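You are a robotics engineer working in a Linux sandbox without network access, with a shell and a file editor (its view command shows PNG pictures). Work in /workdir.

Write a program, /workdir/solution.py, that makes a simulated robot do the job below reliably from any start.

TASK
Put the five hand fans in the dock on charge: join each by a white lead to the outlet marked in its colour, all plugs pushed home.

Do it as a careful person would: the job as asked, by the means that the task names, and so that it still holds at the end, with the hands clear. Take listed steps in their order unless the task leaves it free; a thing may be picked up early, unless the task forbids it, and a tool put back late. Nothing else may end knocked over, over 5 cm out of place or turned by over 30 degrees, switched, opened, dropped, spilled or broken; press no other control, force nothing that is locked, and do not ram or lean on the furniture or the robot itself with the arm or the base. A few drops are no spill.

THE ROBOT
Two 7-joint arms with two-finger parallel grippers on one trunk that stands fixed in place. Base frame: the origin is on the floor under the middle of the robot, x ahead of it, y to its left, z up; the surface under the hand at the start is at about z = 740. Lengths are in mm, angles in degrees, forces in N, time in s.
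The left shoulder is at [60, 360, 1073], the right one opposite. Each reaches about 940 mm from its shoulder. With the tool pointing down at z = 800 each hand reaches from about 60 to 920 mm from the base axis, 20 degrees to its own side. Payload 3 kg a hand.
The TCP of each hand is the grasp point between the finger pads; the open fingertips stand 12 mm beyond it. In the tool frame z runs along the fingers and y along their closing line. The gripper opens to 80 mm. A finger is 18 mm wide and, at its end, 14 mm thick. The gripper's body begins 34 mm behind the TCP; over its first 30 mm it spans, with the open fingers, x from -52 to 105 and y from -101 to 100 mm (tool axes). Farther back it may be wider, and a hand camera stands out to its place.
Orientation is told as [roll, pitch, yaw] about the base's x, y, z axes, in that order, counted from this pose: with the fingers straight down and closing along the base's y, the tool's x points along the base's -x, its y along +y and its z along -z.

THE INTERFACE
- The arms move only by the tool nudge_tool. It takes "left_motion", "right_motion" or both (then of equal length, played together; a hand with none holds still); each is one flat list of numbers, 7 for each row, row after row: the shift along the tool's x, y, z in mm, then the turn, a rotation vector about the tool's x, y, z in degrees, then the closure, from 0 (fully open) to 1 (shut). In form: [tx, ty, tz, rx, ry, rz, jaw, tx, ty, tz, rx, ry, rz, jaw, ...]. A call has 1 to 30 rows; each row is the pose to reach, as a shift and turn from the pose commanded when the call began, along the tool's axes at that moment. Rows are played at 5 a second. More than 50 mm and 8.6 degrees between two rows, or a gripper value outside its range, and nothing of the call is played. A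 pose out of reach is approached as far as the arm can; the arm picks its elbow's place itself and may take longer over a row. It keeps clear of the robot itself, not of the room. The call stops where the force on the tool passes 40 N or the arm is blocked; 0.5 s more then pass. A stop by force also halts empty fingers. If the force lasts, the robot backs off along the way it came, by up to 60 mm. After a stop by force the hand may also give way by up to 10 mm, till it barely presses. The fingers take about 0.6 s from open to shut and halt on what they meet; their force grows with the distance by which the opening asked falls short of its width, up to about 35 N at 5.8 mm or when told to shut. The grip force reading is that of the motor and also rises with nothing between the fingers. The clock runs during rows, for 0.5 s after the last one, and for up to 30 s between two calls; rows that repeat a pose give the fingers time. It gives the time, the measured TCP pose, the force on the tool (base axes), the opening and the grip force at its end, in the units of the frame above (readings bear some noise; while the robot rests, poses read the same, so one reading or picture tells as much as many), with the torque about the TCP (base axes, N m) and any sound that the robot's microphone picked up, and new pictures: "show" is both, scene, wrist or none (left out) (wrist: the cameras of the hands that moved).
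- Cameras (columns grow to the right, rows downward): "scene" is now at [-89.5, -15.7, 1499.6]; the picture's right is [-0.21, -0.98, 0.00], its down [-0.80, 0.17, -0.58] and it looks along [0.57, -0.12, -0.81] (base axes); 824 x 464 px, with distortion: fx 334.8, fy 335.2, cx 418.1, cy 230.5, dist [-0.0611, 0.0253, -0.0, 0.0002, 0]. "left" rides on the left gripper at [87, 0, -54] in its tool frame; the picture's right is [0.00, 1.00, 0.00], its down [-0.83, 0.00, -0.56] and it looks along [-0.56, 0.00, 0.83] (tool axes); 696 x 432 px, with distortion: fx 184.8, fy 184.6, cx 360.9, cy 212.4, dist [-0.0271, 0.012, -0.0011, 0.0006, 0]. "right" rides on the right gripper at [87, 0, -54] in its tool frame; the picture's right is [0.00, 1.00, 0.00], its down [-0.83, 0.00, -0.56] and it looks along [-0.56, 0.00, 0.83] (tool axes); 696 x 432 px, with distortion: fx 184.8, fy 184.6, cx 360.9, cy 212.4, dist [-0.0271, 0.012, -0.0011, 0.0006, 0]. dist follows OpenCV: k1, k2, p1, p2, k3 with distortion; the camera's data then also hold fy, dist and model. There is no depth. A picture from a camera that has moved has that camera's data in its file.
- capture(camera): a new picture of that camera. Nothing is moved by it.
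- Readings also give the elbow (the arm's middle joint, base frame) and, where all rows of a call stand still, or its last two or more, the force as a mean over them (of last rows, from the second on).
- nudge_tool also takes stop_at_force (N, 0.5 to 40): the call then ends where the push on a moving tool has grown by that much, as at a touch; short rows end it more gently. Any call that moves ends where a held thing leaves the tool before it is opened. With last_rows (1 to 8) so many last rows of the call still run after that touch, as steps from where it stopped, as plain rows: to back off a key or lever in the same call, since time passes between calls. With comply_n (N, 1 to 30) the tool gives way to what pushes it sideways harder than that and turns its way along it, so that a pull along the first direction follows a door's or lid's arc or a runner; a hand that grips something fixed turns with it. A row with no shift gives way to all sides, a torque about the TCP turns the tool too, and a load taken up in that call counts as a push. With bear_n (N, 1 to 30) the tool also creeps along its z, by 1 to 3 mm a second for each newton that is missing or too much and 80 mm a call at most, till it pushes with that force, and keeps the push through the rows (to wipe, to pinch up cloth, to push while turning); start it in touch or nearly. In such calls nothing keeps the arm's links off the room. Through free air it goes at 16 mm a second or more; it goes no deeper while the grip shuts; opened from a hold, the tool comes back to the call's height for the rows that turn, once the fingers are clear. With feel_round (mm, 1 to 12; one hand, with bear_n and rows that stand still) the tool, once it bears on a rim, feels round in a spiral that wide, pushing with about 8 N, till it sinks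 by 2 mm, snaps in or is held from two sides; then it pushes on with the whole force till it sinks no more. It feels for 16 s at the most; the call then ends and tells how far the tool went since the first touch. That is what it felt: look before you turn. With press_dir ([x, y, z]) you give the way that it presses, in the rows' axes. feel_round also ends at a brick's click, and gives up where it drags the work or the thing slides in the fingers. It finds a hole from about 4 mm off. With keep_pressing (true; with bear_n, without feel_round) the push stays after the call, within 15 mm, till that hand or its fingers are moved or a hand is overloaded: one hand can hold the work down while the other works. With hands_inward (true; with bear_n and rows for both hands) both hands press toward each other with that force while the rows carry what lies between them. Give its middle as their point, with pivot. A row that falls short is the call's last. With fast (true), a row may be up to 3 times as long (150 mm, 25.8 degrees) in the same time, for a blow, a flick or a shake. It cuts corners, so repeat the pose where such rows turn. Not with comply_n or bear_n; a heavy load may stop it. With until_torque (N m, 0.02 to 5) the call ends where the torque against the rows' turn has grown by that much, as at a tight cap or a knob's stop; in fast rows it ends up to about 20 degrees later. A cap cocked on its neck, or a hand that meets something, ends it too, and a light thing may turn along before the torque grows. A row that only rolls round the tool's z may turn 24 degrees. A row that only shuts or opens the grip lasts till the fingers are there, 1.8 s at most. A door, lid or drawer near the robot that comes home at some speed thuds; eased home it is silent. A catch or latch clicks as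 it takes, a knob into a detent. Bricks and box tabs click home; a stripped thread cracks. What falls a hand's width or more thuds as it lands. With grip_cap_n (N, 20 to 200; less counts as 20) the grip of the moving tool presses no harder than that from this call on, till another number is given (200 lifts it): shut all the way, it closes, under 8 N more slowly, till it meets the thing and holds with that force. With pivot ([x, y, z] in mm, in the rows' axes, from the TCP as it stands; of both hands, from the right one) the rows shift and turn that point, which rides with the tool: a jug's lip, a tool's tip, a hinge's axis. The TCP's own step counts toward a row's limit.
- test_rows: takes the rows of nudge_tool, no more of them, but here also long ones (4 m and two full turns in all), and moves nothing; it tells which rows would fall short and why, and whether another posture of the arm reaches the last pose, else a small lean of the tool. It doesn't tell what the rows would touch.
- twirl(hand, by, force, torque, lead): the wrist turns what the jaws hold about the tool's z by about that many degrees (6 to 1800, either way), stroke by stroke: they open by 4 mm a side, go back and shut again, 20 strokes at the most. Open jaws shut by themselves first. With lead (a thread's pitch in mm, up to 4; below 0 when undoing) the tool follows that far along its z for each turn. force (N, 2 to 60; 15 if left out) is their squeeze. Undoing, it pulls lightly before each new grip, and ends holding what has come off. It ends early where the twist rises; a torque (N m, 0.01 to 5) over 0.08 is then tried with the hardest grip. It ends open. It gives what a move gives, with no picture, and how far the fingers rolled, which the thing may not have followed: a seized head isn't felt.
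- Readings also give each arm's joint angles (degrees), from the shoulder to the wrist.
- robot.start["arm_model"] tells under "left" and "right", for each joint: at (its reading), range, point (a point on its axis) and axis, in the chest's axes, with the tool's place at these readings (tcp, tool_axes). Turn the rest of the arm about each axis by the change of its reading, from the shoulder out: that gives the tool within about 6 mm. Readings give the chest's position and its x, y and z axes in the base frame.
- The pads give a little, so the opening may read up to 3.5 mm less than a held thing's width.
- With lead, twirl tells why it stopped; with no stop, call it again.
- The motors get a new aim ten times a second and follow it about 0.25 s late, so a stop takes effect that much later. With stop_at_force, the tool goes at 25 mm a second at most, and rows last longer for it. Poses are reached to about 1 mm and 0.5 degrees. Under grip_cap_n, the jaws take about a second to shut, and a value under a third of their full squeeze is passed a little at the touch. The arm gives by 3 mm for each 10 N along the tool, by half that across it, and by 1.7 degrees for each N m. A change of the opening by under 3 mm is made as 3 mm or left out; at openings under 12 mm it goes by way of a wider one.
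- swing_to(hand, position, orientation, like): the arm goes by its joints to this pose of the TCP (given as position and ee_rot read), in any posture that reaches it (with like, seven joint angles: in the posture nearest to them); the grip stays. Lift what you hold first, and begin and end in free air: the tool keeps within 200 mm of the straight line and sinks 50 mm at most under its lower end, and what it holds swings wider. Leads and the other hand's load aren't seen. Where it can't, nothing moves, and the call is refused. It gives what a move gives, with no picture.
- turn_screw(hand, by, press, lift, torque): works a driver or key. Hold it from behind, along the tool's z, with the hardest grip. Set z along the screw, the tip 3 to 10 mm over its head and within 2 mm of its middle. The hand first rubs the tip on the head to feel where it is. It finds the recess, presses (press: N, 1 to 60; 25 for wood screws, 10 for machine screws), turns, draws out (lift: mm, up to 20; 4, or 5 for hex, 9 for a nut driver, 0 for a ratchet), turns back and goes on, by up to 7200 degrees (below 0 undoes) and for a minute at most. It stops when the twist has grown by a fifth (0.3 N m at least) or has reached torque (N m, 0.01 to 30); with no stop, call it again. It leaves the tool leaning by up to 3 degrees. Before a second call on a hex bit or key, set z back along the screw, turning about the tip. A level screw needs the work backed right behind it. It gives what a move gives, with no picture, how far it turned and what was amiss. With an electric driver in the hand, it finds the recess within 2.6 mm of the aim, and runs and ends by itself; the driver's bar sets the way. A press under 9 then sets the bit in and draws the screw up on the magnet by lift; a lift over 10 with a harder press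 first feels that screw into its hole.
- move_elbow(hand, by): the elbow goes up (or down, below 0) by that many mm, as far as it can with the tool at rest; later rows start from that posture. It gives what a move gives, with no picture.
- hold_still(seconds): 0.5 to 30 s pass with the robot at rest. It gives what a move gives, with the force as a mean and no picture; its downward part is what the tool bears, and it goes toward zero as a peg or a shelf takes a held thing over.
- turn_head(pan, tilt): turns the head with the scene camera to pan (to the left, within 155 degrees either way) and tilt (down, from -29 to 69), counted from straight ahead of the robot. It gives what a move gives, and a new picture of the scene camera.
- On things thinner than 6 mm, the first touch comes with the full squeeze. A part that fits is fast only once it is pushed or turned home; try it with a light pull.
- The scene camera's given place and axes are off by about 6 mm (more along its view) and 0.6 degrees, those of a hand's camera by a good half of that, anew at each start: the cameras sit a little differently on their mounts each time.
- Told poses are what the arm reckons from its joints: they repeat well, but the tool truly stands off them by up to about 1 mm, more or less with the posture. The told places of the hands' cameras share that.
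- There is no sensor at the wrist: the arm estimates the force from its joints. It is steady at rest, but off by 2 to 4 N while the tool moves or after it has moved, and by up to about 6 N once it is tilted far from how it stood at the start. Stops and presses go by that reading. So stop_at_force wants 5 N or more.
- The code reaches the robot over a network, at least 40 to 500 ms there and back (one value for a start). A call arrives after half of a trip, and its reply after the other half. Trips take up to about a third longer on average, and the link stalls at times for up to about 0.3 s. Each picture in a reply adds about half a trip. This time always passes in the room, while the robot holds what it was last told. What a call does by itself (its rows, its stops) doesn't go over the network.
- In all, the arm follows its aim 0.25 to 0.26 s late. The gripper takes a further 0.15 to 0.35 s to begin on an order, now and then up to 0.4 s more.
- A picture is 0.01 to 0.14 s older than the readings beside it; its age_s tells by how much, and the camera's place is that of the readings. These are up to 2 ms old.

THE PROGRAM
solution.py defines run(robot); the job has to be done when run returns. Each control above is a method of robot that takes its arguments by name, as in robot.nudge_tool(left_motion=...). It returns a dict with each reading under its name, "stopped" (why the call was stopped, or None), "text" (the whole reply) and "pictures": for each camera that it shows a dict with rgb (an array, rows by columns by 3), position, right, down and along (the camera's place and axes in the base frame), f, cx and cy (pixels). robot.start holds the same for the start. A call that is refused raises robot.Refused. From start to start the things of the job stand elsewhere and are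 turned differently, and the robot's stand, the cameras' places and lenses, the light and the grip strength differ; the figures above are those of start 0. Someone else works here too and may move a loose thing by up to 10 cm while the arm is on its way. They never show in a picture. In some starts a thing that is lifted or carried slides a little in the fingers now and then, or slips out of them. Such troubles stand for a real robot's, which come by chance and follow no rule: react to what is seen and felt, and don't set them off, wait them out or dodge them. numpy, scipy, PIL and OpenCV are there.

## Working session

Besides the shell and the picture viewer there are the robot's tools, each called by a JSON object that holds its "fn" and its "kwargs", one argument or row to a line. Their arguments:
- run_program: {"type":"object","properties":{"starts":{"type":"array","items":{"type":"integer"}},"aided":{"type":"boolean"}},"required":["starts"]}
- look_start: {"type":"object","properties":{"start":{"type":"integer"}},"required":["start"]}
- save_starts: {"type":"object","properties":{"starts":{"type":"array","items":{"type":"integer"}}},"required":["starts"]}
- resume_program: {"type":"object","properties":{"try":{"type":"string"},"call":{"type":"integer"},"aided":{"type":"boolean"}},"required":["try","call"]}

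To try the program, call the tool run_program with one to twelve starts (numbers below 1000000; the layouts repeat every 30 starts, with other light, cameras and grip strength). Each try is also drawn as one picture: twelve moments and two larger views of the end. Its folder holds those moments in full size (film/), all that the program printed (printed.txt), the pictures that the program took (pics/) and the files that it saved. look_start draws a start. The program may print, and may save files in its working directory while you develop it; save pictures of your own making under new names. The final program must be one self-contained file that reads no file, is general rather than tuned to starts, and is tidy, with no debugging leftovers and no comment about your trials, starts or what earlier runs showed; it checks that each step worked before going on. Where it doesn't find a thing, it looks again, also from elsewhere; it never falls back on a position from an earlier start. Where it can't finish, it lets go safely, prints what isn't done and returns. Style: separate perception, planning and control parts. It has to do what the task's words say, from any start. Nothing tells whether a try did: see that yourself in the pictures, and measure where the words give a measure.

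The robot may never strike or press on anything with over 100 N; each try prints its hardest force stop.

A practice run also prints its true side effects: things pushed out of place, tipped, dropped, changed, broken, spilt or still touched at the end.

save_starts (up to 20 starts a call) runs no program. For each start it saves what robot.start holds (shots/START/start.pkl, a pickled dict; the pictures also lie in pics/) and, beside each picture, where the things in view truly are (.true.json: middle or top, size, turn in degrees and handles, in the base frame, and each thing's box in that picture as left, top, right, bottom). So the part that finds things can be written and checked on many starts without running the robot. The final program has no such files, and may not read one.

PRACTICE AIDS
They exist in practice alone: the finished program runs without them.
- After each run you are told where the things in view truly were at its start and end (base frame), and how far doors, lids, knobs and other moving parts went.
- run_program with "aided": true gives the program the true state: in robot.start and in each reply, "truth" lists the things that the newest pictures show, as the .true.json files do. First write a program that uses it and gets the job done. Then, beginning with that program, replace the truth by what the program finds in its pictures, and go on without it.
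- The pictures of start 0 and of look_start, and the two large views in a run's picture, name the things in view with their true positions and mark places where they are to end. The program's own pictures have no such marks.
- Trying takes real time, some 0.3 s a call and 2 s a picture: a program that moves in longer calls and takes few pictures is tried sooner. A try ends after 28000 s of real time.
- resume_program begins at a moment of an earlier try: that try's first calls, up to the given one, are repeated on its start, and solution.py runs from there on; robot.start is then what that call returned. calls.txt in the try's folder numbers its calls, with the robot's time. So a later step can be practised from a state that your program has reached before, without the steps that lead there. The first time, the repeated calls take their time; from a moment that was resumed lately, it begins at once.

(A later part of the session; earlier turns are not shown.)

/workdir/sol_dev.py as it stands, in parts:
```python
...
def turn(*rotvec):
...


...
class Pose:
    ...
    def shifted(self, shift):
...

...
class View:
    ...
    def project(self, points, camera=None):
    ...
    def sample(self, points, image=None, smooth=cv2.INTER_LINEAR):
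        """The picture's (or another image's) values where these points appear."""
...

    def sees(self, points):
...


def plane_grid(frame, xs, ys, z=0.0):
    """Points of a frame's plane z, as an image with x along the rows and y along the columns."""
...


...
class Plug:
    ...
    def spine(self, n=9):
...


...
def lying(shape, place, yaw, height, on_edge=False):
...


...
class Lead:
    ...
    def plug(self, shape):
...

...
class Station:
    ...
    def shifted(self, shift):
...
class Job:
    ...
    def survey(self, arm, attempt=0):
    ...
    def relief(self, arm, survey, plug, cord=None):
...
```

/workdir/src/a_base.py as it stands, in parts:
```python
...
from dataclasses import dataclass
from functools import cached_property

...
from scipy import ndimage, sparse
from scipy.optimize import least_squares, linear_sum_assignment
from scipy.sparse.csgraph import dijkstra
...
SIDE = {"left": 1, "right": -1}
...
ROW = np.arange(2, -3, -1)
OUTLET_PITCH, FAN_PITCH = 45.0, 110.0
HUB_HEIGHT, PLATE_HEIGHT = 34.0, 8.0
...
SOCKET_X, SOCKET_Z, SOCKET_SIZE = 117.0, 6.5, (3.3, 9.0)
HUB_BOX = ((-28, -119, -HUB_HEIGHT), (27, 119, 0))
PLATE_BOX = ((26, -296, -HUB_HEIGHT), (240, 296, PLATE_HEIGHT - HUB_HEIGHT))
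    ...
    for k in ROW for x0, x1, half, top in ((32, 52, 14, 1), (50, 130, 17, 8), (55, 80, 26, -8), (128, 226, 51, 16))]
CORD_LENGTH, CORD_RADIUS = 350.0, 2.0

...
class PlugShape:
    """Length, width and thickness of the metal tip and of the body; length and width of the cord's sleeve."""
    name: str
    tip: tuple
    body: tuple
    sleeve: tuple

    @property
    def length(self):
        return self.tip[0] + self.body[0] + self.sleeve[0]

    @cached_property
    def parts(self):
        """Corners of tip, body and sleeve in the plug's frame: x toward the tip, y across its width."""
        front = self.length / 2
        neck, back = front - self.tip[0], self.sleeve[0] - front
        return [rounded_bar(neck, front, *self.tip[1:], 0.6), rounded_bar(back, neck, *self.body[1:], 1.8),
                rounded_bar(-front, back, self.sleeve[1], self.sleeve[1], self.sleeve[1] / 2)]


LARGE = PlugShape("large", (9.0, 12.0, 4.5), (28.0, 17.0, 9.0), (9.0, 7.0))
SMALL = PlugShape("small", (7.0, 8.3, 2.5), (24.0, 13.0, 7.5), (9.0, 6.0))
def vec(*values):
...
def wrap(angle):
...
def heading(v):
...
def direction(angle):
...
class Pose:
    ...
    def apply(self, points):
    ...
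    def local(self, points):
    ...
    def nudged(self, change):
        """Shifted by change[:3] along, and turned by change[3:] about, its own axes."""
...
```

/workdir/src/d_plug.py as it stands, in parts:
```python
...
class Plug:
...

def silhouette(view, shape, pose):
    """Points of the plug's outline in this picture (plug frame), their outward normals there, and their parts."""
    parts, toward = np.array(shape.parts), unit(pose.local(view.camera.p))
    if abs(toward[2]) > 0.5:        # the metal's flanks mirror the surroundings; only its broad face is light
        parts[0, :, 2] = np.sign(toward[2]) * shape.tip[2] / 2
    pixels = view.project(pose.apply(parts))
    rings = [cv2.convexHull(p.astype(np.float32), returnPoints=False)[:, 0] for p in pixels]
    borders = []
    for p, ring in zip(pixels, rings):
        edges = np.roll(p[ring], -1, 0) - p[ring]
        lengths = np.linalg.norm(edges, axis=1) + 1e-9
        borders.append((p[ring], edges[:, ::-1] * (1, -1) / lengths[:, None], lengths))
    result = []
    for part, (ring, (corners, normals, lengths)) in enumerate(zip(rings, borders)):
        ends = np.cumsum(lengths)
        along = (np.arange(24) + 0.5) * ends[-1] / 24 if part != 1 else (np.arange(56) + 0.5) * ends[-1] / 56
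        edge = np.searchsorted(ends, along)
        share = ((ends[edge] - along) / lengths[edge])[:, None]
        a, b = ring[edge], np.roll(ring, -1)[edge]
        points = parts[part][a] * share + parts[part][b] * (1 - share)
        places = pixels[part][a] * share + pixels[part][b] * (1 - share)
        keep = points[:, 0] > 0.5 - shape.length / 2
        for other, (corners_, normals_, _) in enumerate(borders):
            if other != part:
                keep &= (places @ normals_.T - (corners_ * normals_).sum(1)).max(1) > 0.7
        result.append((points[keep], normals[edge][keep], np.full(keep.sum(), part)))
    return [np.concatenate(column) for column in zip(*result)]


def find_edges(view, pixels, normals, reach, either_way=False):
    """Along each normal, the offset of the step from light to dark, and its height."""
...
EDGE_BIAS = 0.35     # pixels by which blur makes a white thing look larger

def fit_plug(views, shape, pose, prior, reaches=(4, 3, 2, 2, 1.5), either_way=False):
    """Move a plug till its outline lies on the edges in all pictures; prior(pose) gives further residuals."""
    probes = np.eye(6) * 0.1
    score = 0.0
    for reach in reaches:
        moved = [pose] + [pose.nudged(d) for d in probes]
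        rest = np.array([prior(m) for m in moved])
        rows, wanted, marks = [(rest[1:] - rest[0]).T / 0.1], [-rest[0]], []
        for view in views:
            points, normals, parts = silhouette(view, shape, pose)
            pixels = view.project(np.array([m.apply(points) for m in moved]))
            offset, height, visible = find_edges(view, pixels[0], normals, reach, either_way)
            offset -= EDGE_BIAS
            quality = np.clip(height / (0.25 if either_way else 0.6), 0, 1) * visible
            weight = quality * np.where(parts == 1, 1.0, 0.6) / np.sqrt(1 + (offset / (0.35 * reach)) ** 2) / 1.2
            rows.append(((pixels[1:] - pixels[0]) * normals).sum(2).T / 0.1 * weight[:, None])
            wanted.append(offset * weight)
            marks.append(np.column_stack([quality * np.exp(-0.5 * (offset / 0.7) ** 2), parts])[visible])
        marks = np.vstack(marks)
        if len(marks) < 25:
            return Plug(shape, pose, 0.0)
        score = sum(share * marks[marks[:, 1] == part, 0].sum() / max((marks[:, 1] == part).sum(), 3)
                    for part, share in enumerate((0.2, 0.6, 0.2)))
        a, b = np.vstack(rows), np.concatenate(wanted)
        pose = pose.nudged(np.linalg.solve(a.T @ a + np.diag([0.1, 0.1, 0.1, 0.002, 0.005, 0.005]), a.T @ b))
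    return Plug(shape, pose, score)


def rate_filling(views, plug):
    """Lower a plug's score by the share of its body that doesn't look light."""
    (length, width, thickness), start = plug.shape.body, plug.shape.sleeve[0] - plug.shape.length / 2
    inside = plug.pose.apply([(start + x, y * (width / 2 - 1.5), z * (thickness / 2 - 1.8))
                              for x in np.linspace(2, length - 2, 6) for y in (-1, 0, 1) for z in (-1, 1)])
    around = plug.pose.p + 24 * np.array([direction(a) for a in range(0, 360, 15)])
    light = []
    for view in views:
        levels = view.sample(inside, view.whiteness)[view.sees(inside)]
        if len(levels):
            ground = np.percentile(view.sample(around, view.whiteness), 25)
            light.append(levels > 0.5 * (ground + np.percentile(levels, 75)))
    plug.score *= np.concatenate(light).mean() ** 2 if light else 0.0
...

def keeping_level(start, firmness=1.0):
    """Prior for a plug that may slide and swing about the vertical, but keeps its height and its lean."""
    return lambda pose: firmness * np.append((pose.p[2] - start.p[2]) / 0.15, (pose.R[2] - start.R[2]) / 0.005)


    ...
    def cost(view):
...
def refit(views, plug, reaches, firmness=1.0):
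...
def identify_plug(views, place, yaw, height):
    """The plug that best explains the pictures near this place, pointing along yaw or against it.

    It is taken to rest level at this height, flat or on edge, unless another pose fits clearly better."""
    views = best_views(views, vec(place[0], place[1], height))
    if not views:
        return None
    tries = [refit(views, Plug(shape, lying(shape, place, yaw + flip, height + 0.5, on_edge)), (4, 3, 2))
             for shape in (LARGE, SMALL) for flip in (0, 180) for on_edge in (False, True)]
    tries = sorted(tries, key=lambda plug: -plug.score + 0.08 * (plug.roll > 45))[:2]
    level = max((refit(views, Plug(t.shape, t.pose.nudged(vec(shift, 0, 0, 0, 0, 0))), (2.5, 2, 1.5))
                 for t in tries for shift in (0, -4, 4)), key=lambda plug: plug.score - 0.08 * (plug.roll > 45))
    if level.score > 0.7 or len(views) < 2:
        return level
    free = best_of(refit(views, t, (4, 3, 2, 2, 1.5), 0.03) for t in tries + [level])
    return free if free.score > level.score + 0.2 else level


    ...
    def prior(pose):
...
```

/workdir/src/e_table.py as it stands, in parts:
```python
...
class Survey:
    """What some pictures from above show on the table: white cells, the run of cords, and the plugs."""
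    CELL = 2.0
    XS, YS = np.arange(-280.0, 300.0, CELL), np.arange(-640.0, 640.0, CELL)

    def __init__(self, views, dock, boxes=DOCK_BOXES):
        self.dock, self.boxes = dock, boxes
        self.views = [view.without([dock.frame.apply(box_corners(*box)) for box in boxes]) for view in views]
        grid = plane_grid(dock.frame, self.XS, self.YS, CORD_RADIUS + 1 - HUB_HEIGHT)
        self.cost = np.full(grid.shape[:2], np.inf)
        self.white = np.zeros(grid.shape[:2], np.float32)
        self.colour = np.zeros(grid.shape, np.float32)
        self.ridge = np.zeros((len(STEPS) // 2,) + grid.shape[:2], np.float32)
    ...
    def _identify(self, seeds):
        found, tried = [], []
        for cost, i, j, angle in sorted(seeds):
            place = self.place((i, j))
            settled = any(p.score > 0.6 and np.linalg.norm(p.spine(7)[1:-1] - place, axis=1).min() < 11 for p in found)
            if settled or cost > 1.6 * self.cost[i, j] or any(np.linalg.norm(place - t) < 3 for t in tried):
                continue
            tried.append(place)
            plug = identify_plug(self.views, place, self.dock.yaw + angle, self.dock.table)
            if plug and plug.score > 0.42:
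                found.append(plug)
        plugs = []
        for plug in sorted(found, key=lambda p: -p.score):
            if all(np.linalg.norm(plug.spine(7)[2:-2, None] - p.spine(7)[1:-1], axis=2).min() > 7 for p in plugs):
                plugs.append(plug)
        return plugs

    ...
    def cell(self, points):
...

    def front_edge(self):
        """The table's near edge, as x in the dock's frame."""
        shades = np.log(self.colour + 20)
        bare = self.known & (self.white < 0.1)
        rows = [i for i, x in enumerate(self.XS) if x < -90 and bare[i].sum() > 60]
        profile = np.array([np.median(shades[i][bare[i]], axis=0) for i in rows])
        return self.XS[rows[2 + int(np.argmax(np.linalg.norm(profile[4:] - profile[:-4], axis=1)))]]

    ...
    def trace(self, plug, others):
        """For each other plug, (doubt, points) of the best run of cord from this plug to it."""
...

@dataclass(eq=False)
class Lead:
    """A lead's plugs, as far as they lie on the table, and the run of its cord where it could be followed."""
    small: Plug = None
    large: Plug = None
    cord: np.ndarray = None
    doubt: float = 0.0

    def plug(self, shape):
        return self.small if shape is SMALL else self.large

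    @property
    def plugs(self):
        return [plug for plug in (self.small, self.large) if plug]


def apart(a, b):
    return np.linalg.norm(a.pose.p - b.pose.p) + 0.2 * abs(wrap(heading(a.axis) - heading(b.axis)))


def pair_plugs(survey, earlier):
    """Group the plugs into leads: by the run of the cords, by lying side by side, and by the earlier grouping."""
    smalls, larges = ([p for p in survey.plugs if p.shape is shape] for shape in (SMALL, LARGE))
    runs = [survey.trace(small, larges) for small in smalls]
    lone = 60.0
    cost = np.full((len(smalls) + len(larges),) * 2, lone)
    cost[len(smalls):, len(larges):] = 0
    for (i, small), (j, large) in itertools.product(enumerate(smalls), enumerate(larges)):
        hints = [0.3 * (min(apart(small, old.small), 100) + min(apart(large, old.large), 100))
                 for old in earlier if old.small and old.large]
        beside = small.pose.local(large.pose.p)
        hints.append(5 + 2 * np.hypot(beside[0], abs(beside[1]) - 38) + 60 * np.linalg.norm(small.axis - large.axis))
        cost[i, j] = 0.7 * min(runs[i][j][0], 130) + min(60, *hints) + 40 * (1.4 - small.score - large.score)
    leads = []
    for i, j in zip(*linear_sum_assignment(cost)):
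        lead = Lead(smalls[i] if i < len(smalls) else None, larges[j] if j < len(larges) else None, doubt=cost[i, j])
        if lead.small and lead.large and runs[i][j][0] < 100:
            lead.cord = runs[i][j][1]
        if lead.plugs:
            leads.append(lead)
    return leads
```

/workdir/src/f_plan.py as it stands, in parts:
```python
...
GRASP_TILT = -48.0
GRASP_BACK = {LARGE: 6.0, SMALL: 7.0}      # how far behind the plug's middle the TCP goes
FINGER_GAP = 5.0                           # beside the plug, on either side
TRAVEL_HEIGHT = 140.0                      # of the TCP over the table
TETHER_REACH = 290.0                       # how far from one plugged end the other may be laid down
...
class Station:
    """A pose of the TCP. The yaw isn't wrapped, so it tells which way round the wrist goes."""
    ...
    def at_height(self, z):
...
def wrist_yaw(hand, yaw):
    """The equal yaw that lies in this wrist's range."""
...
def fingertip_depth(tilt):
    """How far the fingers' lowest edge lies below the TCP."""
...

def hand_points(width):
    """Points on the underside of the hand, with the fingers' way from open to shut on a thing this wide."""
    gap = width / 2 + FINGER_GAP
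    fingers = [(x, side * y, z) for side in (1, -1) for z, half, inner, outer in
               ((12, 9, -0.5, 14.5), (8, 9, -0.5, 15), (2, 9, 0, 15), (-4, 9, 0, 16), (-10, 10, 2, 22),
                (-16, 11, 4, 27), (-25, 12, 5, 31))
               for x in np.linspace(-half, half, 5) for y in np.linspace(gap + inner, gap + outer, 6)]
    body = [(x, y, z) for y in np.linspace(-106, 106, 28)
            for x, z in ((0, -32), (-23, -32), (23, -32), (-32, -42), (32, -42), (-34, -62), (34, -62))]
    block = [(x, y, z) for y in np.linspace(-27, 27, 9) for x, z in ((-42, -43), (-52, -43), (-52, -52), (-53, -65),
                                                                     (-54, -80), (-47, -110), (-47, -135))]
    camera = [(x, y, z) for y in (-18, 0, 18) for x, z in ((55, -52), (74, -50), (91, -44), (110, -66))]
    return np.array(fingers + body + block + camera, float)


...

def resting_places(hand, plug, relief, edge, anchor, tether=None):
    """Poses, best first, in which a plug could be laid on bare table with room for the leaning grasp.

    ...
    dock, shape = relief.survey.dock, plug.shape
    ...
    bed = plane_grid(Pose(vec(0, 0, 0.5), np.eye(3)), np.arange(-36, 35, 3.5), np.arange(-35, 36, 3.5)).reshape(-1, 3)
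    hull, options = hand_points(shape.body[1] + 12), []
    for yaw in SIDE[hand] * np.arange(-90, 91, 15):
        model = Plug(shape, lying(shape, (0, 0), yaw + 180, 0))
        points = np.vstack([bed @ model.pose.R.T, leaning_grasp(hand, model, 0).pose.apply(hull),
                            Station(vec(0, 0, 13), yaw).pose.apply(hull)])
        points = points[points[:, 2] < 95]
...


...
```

View /workdir/v/m.png

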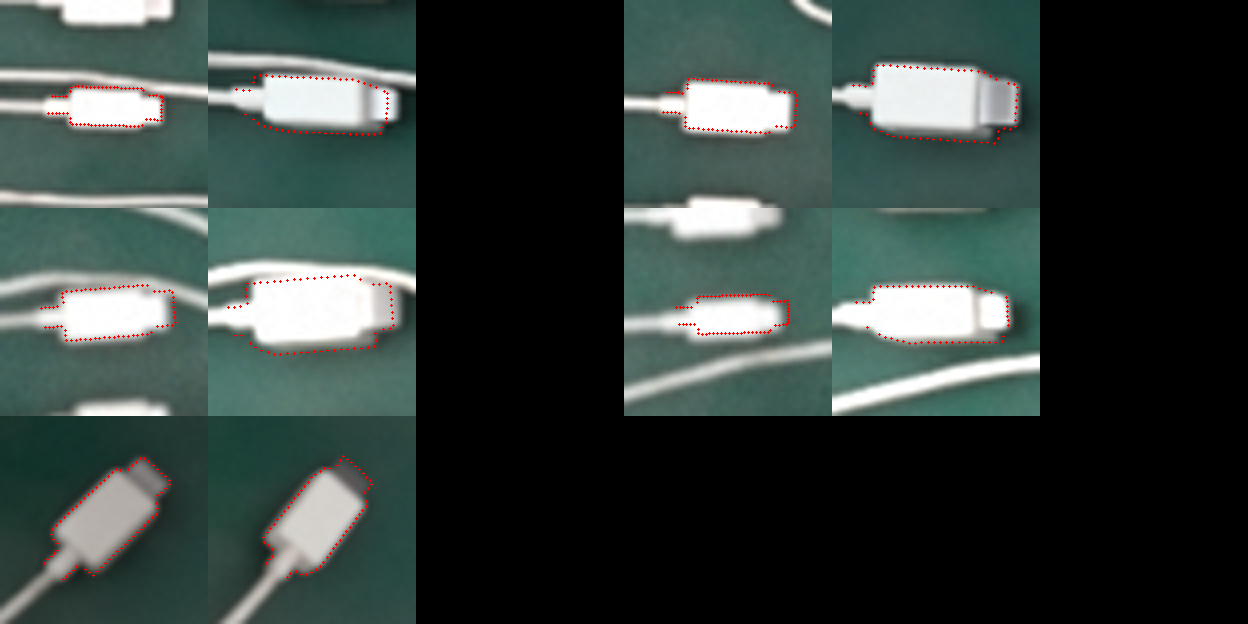

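```bash
cd /workdir; python3 - <<'E'
s=open('src/d_plug.py').read()
a=s.index('def fit_plug'); b=s.index('def keeping_level')
s=s[:a]+'''def fit_plug(views, shape, pose, prior, reaches=(4, 3, 2, 2, 1.5), either_way=False):
    """Move a plug till its outline lies on the edges in all pictures; prior(pose) gives further residuals.

    Each picture may be off by about a pixel against the others."""
    probes, count = np.eye(6) * 0.1, len(views)
    slips, score = np.zeros((count, 2)), 0.0
    damping = np.diag([0.1, 0.1, 0.1, 0.002, 0.005, 0.005] + [0.0] * 2 * count)
    for reach in reaches:
        moved = [pose] + [pose.nudged(d) for d in probes]
        rest = np.array([prior(m) for m in moved])
        rows = [block_diag((rest[1:] - rest[0]).T / 0.1, np.eye(2 * count) / 0.6)]
        wanted, marks = [-rest[0], -slips.ravel() / 0.6], []
        for view, slip, own in zip(views, slips, np.eye(count)):
            points, normals, parts = silhouette(view, shape, pose)
            pixels = view.project(np.array([m.apply(points) for m in moved])) + slip
            offset, height, visible = find_edges(view, pixels[0], normals, reach, either_way)
            offset -= EDGE_BIAS
            quality = np.clip(height / (0.25 if either_way else 0.6), 0, 1) * visible
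            weight = quality * np.where(parts == 1, 1.0, 0.6) / np.sqrt(1 + (offset / (0.35 * reach)) ** 2) / 1.2
            slopes = np.hstack([((pixels[1:] - pixels[0]) * normals).sum(2).T / 0.1, np.kron(own, normals)])
            rows.append(slopes * weight[:, None])
            wanted.append(offset * weight)
            marks.append(np.column_stack([quality * np.exp(-0.5 * (offset / 0.7) ** 2), parts])[visible])
        marks = np.vstack(marks)
        if len(marks) < 25:
            return Plug(shape, pose, 0.0)
        score = sum(share * marks[marks[:, 1] == part, 0].sum() / max((marks[:, 1] == part).sum(), 3)
                    for part, share in enumerate((0.2, 0.6, 0.2)))
        a, b = np.vstack(rows), np.concatenate(wanted)
        change = np.linalg.solve(a.T @ a + damping, a.T @ b)
        pose, slips = pose.nudged(change[:6]), slips + change[6:].reshape(-1, 2)
    return Plug(shape, pose, score)


def rate_filling(views, plug):
    """Lower a plug's score by the share of its body that doesn't look light."""
    (length, width, thickness), start = plug.shape.body, plug.shape.sleeve[0] - plug.shape.length / 2
    inside = plug.pose.apply([(start + x, y * (width / 2 - 2.5), z * (thickness / 2 - 2.5))
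                              for x in np.linspace(3, length - 3, 6) for y in (-1, 0, 1) for z in (-1, 1)])
    around = plug.pose.p + 24 * np.array([direction(a) for a in range(0, 360, 15)])
    light = []
    for view in views:
        levels = view.sample(inside, view.whiteness)[view.sees(inside)]
        if len(levels):
            ground = np.percentile(view.sample(around, view.whiteness), 25)
            light.append(levels > 0.5 * (ground + np.percentile(levels, 75)))
    plug.score *= np.concatenate(light).mean() ** 2 if light else 0.0
    return plug


'''+s[b:]
s=s.replace('''    pixels = view.project(pose.apply(parts))
''','''    parts[1] -= SHADED_SHARE * np.outer(np.minimum(parts[1, :, 1:] @ pose.R[2, 1:], 0), pose.R[2] * (0, 1, 1))
    pixels = view.project(pose.apply(parts))
''').replace('def silhouette(','SHADED_SHARE = float(__import__("os").environ.get("SH",0.5))   # of the body\'s lower half, which is too dark to count\n\n\ndef silhouette(')
open('src/d_plug.py','w').write(s)
s=open('src/a_base.py').read()
s=s.replace("from scipy.optimize","from scipy.linalg import block_diag\nfrom scipy.optimize")
open('src/a_base.py','w').write(s)
E
for sh in 0 0.5 0.9; do SH=$sh python3 t_id.py 016 018 | cut -c1-220; done
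```

```text
s9 FALSE l[ 445. -302.  744.] r0 s0.50 c265 | FALSE l[470. 579. 744.] r0 s0.43 c1007 | MISS s[447.0, -302.0, 744.0] c265
s12 MISS l[497.0, -207.0, 744.0] c270
018:2 odd l[ 406. -275.  746.] r0 p-0 s0.49 c807
018:3 odd l[433. 106. 749.] r0 p-14 s0.78 c243
018:4 odd l[ 406. -276.  746.] r0 p0 s0.52 c671
018:5 odd l[ 406. -276.  746.] r0 p0 s0.52 c671
143 median [-0.89  0.08 -0.83 -0.3   0.8 ] std [1.01 0.52 0.51 0.64 0.08] time 3.095395803451538
s2 FALSE l[576. 676. 746.] r0 s0.54 c1025 | FALSE l[515. 676. 746.] r0 s0.53 c1003 | FALSE s[668. 675. 745.] r0 s0.50 c1114
s7 FALSE l[615. 580. 745.] r0 s0.52 c1106
s9 FALSE s[653. 575. 744.] r0 s0.54 c1180 | FALSE l[ 445. -301.  744.] r0 s0.54 c265 | FALSE l[580. 576. 744.] r0 s0.53 c1071 | MISS s[447.0, -302.0, 744.0] c265
s12 MISS l[497.0, -207.0, 744.0] c270
018:3 odd l[433. 106. 748.] r7 p-13 s0.71 c243
143 median [-0.92  0.01 -0.84 -0.28  0.83] std [1.05 0.53 0.52 0.64 0.06] time 3.1002979119618734
s2 FALSE l[664. 674. 746.] r0 s0.64 c1102 | FALSE l[581. 674. 746.] r0 s0.64 c1022 | FALSE l[519. 674. 746.] r0 s0.47 c997
s3 FALSE s[448. 475. 747.] r90 s0.44 c522
s7 FALSE l[615. 577. 745.] r0 s0.56 c1099
s9 FALSE s[646. 573. 744.] r0 s0.69 c1147 | FALSE l[582. 574. 744.] r0 s0.64 c1059 | FALSE l[ 445. -301.  744.] r0 s0.54 c265 | MISS s[447.0, -302.0, 744.0] c265
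s12 odd l[ 496. -208.  745.] r0 p0 s0.43 c270
s14 FALSE s[350. 421. 747.] r90 s0.42 c498
s16 FALSE s[397. 481. 748.] r90 s0.43 c520
144 median [-0.93  0.05 -0.84 -0.29  0.82] std [1.12 0.54 0.58 0.63 0.08] time 3.2727999687194824
```

```bash
cd /workdir; python3 - <<'E'
s=open('src/d_plug.py').read()
s=s.replace('float(__import__("os").environ.get("SH",0.5))','0.45')
a=s.index('    tries = sorted(tries, key=lambda plug: -plug.score + 0.08'); b=s.index('    free = best_of')
s=s[:a]+'''    merit = lambda plug: plug.score - 0.08 * (plug.roll > 45)
    tries.sort(key=merit, reverse=True)
    level = refit(views, tries[0], (1.5, 1.5))
    if level.score < 0.75:
        level = max((refit(views, Plug(t.shape, t.pose.shifted(turn(0, 0, yaw) @ shift)), (2, 1.5, 1.5))
                     for t in tries[:3] for shift in ((0, 0, 0), (4, 0, 0), (-4, 0, 0), (0, 2.5, 0), (0, -2.5, 0))),
                    key=merit)
    if level.score > 0.75 or len(views) < 2:
        return level
'''+s[b:]
s=s.replace("for t in tries + [level])","for t in tries[:2] + [level])").replace("level.score + 0.2 else","level.score + 0.13 else")
open('src/d_plug.py','w').write(s)
s=open('src/e_table.py').read()
s=s.replace("if settled or cost > 1.6 * self.cost[i, j] or any(np.linalg.norm(place - t) < 3 for t in tried):","poor = cost > min(1.6 * self.cost[i, j], self.WELL_SEEN + 150)\n            if settled or poor or any(np.linalg.norm(place - t) < 3 for t in tried):")
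s=s.replace("    CELL = 2.0\n","    CELL = 2.0\n    WELL_SEEN = 450.0       # the cost (distance times slant) up to which a view is trusted to show every plug\n").replace("plug.score > 0.42","plug.score > 0.38")
open('src/e_table.py','w').write(s)
E
python3 t_id.py 016 018 | cut -c1-220
```

```text
s12 odd l[ 496. -205.  745.] r0 p-0 s0.40 c271
s14 FALSE s[349. 420. 747.] r90 s0.40 c496
s16 FALSE s[396. 479. 748.] r90 s0.38 c518
018:3 odd l[433. 106. 748.] r7 p-13 s0.72 c243
137 median [-0.89  0.01 -0.84 -0.3   0.81] std [0.95 0.55 0.55 0.71 0.07] time 3.6903987248738606
```

```bash
cd /workdir; python3 - <<'E'
s=open('src/a_base.py').read()
a=s.index('HUB_BOX ='); b=s.index('CORD_LENGTH')
s=s[:a]+'''# Boxes round the hub, the plate, and each fan's loop, handle, cradle and head.
DOCK_BOXES = [((-29, -120, -HUB_HEIGHT), (28, 120, 1)), ((26, -296, -HUB_HEIGHT), (240, 296, PLATE_HEIGHT - HUB_HEIGHT))]
DOCK_BOXES += [((x0, k * FAN_PITCH - half, -HUB_HEIGHT), (x1, k * FAN_PITCH + half, top)) for k in ROW
               for x0, x1, half, top in ((29, 52, 17, 4), (50, 130, 18, 9), (54, 81, 27, -7), (127, 226, 52, 17))]
'''+s[b:]
open('src/a_base.py','w').write(s)

s=open('src/e_table.py').read()
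a=s.index('    def front_edge'); b=s.index('    @cached_property')
s=s[:a]+'''    def shows_well(self, point):
        return self.cost[self.cell(point)] < self.WELL_SEEN

    def front_edge(self):
        """The table's near edge, as x in the dock's frame: the first marked change of colour toward the robot."""
        shades = np.log(self.colour + 20)
        bare = self.known & (self.white < 0.1)
        rows = [i for i, x in enumerate(self.XS) if x < -90 and bare[i].sum() > 60]
        profile = np.array([np.median(shades[i][bare[i]], axis=0) for i in rows])
        change = np.linalg.norm(profile[4:] - profile[:-4], axis=1)
        marked = (change > 0.35 * change.max()) & (change == ndimage.maximum_filter(change, 9))
        return self.XS[rows[2 + np.flatnonzero(marked)[-1]]]

'''+s[b:]
a=s.index('@dataclass(eq=False)\nclass Lead')
s=s[:a]+'''@dataclass(eq=False)
class Lead:
    """A lead's plugs, as far as they lie on the table, and the run of its cord where it could be followed."""
    small: Plug = None
    large: Plug = None
    cord: np.ndarray = None
    doubt: float = 0.0
    socket: np.ndarray = None       # where its small plug is home, once it is

    def plug(self, shape):
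        return self.small if shape is SMALL else self.large

    @property
    def plugs(self):
        return [plug for plug in (self.small, self.large) if plug]


def apart(a, b, limit=np.inf):
    """How unlike two plugs lie."""
    if not (a and b):
        return limit
    return min(np.linalg.norm(a.pose.p - b.pose.p) + 0.2 * abs(wrap(heading(a.axis) - heading(b.axis))), limit)


def unlike(a, b):
    return apart(a.small, b.small, 100) + apart(a.large, b.large, 100)


def pair_plugs(survey, earlier):
    """Group the plugs into leads: by the run of the cords, by lying side by side, and by the earlier grouping.

    Plugs that were seen earlier and lie where this survey shows little are kept."""
    plugs = survey.plugs + [old for lead in earlier for old in lead.plugs if not survey.shows_well(old.pose.p)
                            and all(np.linalg.norm(old.pose.p - p.pose.p) > 16 for p in survey.plugs)]
    smalls, larges = ([p for p in plugs if p.shape is shape] for shape in (SMALL, LARGE))
    starts = [Lead(small) for small in smalls] + [Lead(socket=old.socket) for old in earlier if old.socket is not None]
    runs = [survey.trace(small, larges) for small in smalls]
    cost = np.full((len(starts) + len(larges),) * 2, 60.0)
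    cost[len(starts):, len(larges):] = 0
    for (i, start), (j, large) in itertools.product(enumerate(starts), enumerate(larges)):
        if start.small:
            beside = start.small.pose.local(large.pose.p)
            hints = [0.3 * unlike(Lead(start.small, large), old) for old in earlier]
            hints.append(5 + 2 * np.hypot(beside[0], abs(beside[1]) - 38)
                         + 60 * np.linalg.norm(start.small.axis - large.axis))
            cost[i, j] = 0.7 * min(runs[i][j][0], 130) + min(60, *hints) + 40 * (1.5 - start.small.score - large.score)
        else:
            cost[i, j] = 30 + 100 * max(0.75 - large.score, 0) + 200 * (
                np.linalg.norm(large.tail - start.socket) > CORD_LENGTH + 40)
            for old in earlier:
                mine = old.socket is start.socket
                cost[i, j] += 0.2 * apart(large, old.large, 200) if mine else 60 * (apart(large, old.large) < 10)
    leads = []
    for i, j in zip(*linear_sum_assignment(cost)):
        lead = starts[i] if i < len(starts) else Lead()
        lead.large, lead.doubt = larges[j] if j < len(larges) else None, cost[i, j]
        if lead.small and lead.large and runs[i][j][0] < 100:
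            lead.cord = runs[i][j][1]
        if lead.socket is not None or sum(plug.score for plug in lead.plugs) > 0.58:
            leads.append(lead)
    return leads
'''
open('src/e_table.py','w').write(s)

s=open('src/f_plan.py').read()
a=s.index('def hand_points'); b=s.index('def resting_places')
s=s[:a]+'''@lru_cache
def hand_points(opening, shut_to=None):
    """Points on the underside of the hand, with the fingers' way from this opening to a narrower one."""
    inside = (opening if shut_to is None else shut_to + 3) / 2
    fingers = [(x, side * y, z) for side in (1, -1) for z, half, inner, outer in
               ((12, 9, 0, 14), (8, 9, 0, 14.5), (2, 9, 0, 15), (-4, 9, 0, 15), (-10, 10, 2, 21), (-16, 11, 4, 27),
                (-25, 12, 5, 31))
               for x in np.linspace(-half, half, 5) for y in np.linspace(inside + inner, opening / 2 + outer, 6)]
    body = [(x, y, z) for y in np.linspace(-106, 106, 28)
            for x, z in ((0, -32), (-23, -32), (23, -32), (-32, -42), (32, -42), (-34, -62), (34, -62))]
    block = [(x, y, z) for y in np.linspace(-27, 27, 9) for x, z in ((-42, -43), (-52, -43), (-52, -52), (-53, -65),
                                                                     (-54, -80), (-47, -110), (-47, -135))]
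    camera = [(x, y, z) for y in (-18, 0, 18) for x, z in ((55, -52), (74, -50), (91, -44), (110, -66))]
    return np.array(fingers + body + block + camera, float)


def obstacles(dock, holes):
    """Boxes, in the dock's frame, round the dock and the plugs that stand in these holes."""
    return DOCK_BOXES + [(p - (9, 12, 0), p + (9, 12, 48)) for p in map(dock.frame.local, holes)]


class Relief:
    """Heights over the table of all that is in the hand's way when it goes for one plug."""

    def __init__(self, survey, leads, plug, with_own_cord=True):
        self.survey, self.table = survey, survey.dock.table
        self.heights = np.where(survey.white > 0.6, 2 * CORD_RADIUS, -np.inf).astype(np.float32)
        self._stroke([plug.tail - 6 * plug.axis, plug.pose.p + 17 * plug.axis], plug.shape.body[1] + 9, -np.inf)
        for lead in sorted(leads, key=lambda lead: plug not in lead.plugs):
            if lead.cord is not None and plug not in lead.plugs:
                self._stroke(lead.cord, 2, 2 * CORD_RADIUS)
            elif lead.cord is not None and not with_own_cord:
                self._stroke(lead.cord, 11, -np.inf)
        for other in survey.plugs:
            if other is not plug:
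                self._stroke(other.spine(7)[1:-1], other.shape.body[1] - 3, 2 * other.pose.p[2] - other.lowest
                             - self.table + 1)
        x, y = np.meshgrid(survey.XS, survey.YS, indexing="ij")
        for low, high in survey.boxes:
            inside = (x > low[0] - 2) & (x < high[0] + 2) & (y > low[1] - 2) & (y < high[1] + 2)
            self.heights[inside] = np.maximum(self.heights[inside], high[2] + HUB_HEIGHT + 1.5)

    def _stroke(self, points, width, height):
        mask = np.zeros(self.heights.shape, np.uint8)
        line = np.column_stack(self.survey.cell(np.array(points))[::-1]).astype(np.int32)
        cv2.polylines(mask, [line], False, 1, int(round(width / Survey.CELL)))
        self.heights[mask > 0] = height

    def blockage(self, points):
        """Per set of points: (how many touch cords alone, how deep the deepest lies in something taller)."""
        heights = self.heights[self.survey.cell(points)]
        depth = heights - (points[..., 2] - self.table)
        tall = heights > 2 * CORD_RADIUS
        return ((depth > 0) & ~tall).sum(-1), np.where(tall, np.maximum(depth, 0), 0).max(-1)


@dataclass
class Grasp:
    station: Station
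    opening: float
    cost: float = 0.0


def seen_width(plug):
    return plug.shape.body[1 if plug.roll < 50 else 2]


def underside(plug, table):
    """The height of the plug's middle, less what it is when the plug lies flat."""
    return max(plug.pose.p[2] - plug.shape.body[2] / 2 - 0.5, table)


def leaning_station(hand, plug, table):
    """Where the hand takes a plug so that it can put it in."""
    place = plug.pose.p - GRASP_BACK[plug.shape] * direction(heading(plug.axis))
    return Station(vec(place[0], place[1], table + fingertip_depth(GRASP_TILT)),
                   wrist_yaw(hand, heading(plug.axis) + 180), GRASP_TILT)


def leaning_grasp(hand, plug, relief):
    """The leaning grasp, if the plug lies about flat on bare table and the hand has room; else None."""
    station = leaning_station(hand, plug, relief.table)
    bed = lying(plug.shape, plug.pose.p, heading(plug.axis), relief.table - 3).apply(
        [(x, side * (plug.shape.body[1] / 2 + y), 0) for x in range(-16, 23, 3) for y in (2, 4, 6) for side in (1, -1)])
    if (plug.roll > 30 or not -20 < plug.pitch < 5 or plug.lowest > relief.table + 2.5
            or relief.blockage(bed)[0] > 2 or not -130 < SIDE[hand] * station.yaw < 125):
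        return None
    for gap in FINGER_GAPS:
        opening = plug.shape.body[1] + 2 * gap
        cords, depth = relief.blockage(station.pose.apply(hand_points(opening, plug.shape.body[1])))
        if cords < 3 and depth == 0:
            return Grasp(station, opening)
    return None


def upright_grasps(hand, plug, relief, leans=(0, -15, 15)):
    """Grasps from above, best first, that have room. Those that touch no cord cost less than CLEAN."""
    grasps, width = [], seen_width(plug)
    for along, rise, flip, lean, gap in itertools.product((0, -5, 5, -10, 10), (1.2, 4.3), (180, 0), leans, FINGER_GAPS):
        place = plug.pose.p + along * plug.axis
        height = max(relief.table, place[2] - plug.shape.body[2] / 2 - 2) + rise + fingertip_depth(lean)
        station = Station(vec(place[0], place[1], height), wrist_yaw(hand, heading(plug.axis) + flip), lean)
        cords, depth = relief.blockage(station.pose.apply(hand_points(width + 2 * gap, width)))
        if depth == 0:
            cost = (min(cords, 12) + 0.1 * cords + 0.15 * abs(along) + 2.5 * (rise - 1.2) + 0.1 * abs(lean)
                    + 0.5 * (max(FINGER_GAPS) - gap) + 0.01 * abs(SIDE[hand] * station.yaw + 20))
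            grasps.append(Grasp(station, width + 2 * gap, cost))
    return sorted(grasps, key=lambda grasp: grasp.cost)


def slides(hand, plug, relief):
    """Ways, best first, to drag a plug under the shut fingers to where it can be grasped: (station, shift)."""
    top = 2 * plug.pose.p[2] - plug.lowest
    outline = plug.pose.apply(plug.shape.parts[1] * (1.4, 1, 0))
    outline[:, 2] = relief.table + 1
    shares, goals, options = np.linspace(0, 1, 6)[:, None, None], [], []
    for angle, length in itertools.product(np.arange(0, 360, 22.5), (10, 17, 25, 34, 45)):
        shift = length * direction(angle)
        cords, depth = relief.blockage((outline + (0.3 + 0.7 * shares) * shift).reshape(-1, 3))
        if depth == 0:
            wobbles = [upright_grasps(hand, Plug(plug.shape, plug.pose.shifted(shift + d * plug.pose.R[:, 1])), relief,
                                      (0,)) for d in (-1.5, 1.5)]
            if all(grasps and grasps[0].cost < CLEAN for grasps in wobbles):
                goals.append((0.1 * length + 0.3 * cords + sum(grasps[0].cost for grasps in wobbles) / 2, shift))
    for (cost, shift), yaw, aside in itertools.product(sorted(goals, key=lambda goal: goal[0])[:5],
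                                                       range(-150, 91, 30), (0, 4, -4)):
        place = plug.pose.p + aside * direction(heading(plug.axis) + 90)
        station = Station(vec(place[0], place[1], top + fingertip_depth(0)), SIDE[hand] * yaw)
        hull = (station.pose.apply(hand_points(3.0)) + shares * shift).reshape(-1, 3)
        if relief.blockage(hull)[1] == 0:
            options.append((cost + 0.2 * abs(aside) + 0.01 * abs(yaw), station, shift))
    return [option[1:] for option in sorted(options, key=lambda option: option[0])]


def topples(hand, plug, relief):
    """Strokes of the shut fingers, best first, that tip over a plug on its edge: (station, shift)."""
    across = direction(heading(plug.axis) + 90)
    height = relief.table + 0.55 * plug.shape.body[1] + fingertip_depth(0)
    options = []
    for sign, quarter in itertools.product((1, -1), range(4)):
        gap = 7 + plug.shape.body[2] / 2 + (9 if quarter % 2 else 14) - 4
        start = Station(plug.pose.p - gap * sign * across, wrist_yaw(hand, heading(plug.axis) + 90 * quarter))
        start, shift = start.at_height(height), 15 * sign * across
        depth = relief.blockage(np.vstack([start.shifted(d).pose.apply(hand_points(3.0)) for d in (0, shift)]))[1]
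        bed = plane_grid(lying(plug.shape, plug.pose.p + 14 * sign * across, heading(plug.axis), relief.table - 3),
                         np.arange(-20, 21, 4), np.arange(-8, 9, 4)).reshape(-1, 3)
        cords, filled = relief.blockage(bed)
        if depth == 0 and filled == 0 and cords < 6:
            options.append((cords + 0.02 * abs(SIDE[hand] * start.yaw + 20), start, shift))
    return [option[1:] for option in sorted(options, key=lambda option: option[0])]


'''+s[b:]
s=s.replace("FINGER_GAP = 5.0                           # beside the plug, on either side\n","FINGER_GAPS = (5.0, 3.0)                   # beside the plug, on either side: the usual and the least\nCLEAN = 7.0                                # a grasp that costs less has a good hold and takes no cord with it\n")
s=s.replace("hull, options = hand_points(shape.body[1] + 12), []","hull, options = hand_points(shape.body[1] + 22), []")
s=s.replace("leaning_grasp(hand, model, 0).pose.apply(hull),","leaning_station(hand, model, 0).pose.apply(hull * (1, 1.04, 1)) - 5 * model.axis,\n                           ")
s=s.replace("                            Station(vec(0, 0, 13), yaw)","Station(vec(0, 0, 13), yaw)").replace("                           \nStation","                            Station")
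open('src/f_plan.py','w').write(s)
s=open('src/a_base.py').read()
s=s.replace("import cached_property","import cached_property, lru_cache")
open('src/a_base.py','w').write(s)
E
grep -n -A3 "points = np.vstack(\[bed" src/f_plan.py
```

```text
218:        points = np.vstack([bed @ model.pose.R.T, leaning_station(hand, model, 0).pose.apply(hull * (1, 1.04, 1)) - 5 * model.axis,
219-                            Station(vec(0, 0, 13), yaw).pose.apply(hull)])
220-        points = points[points[:, 2] < 95]
221-        cords, depth = relief.blockage(spots[:, None] + points)
```

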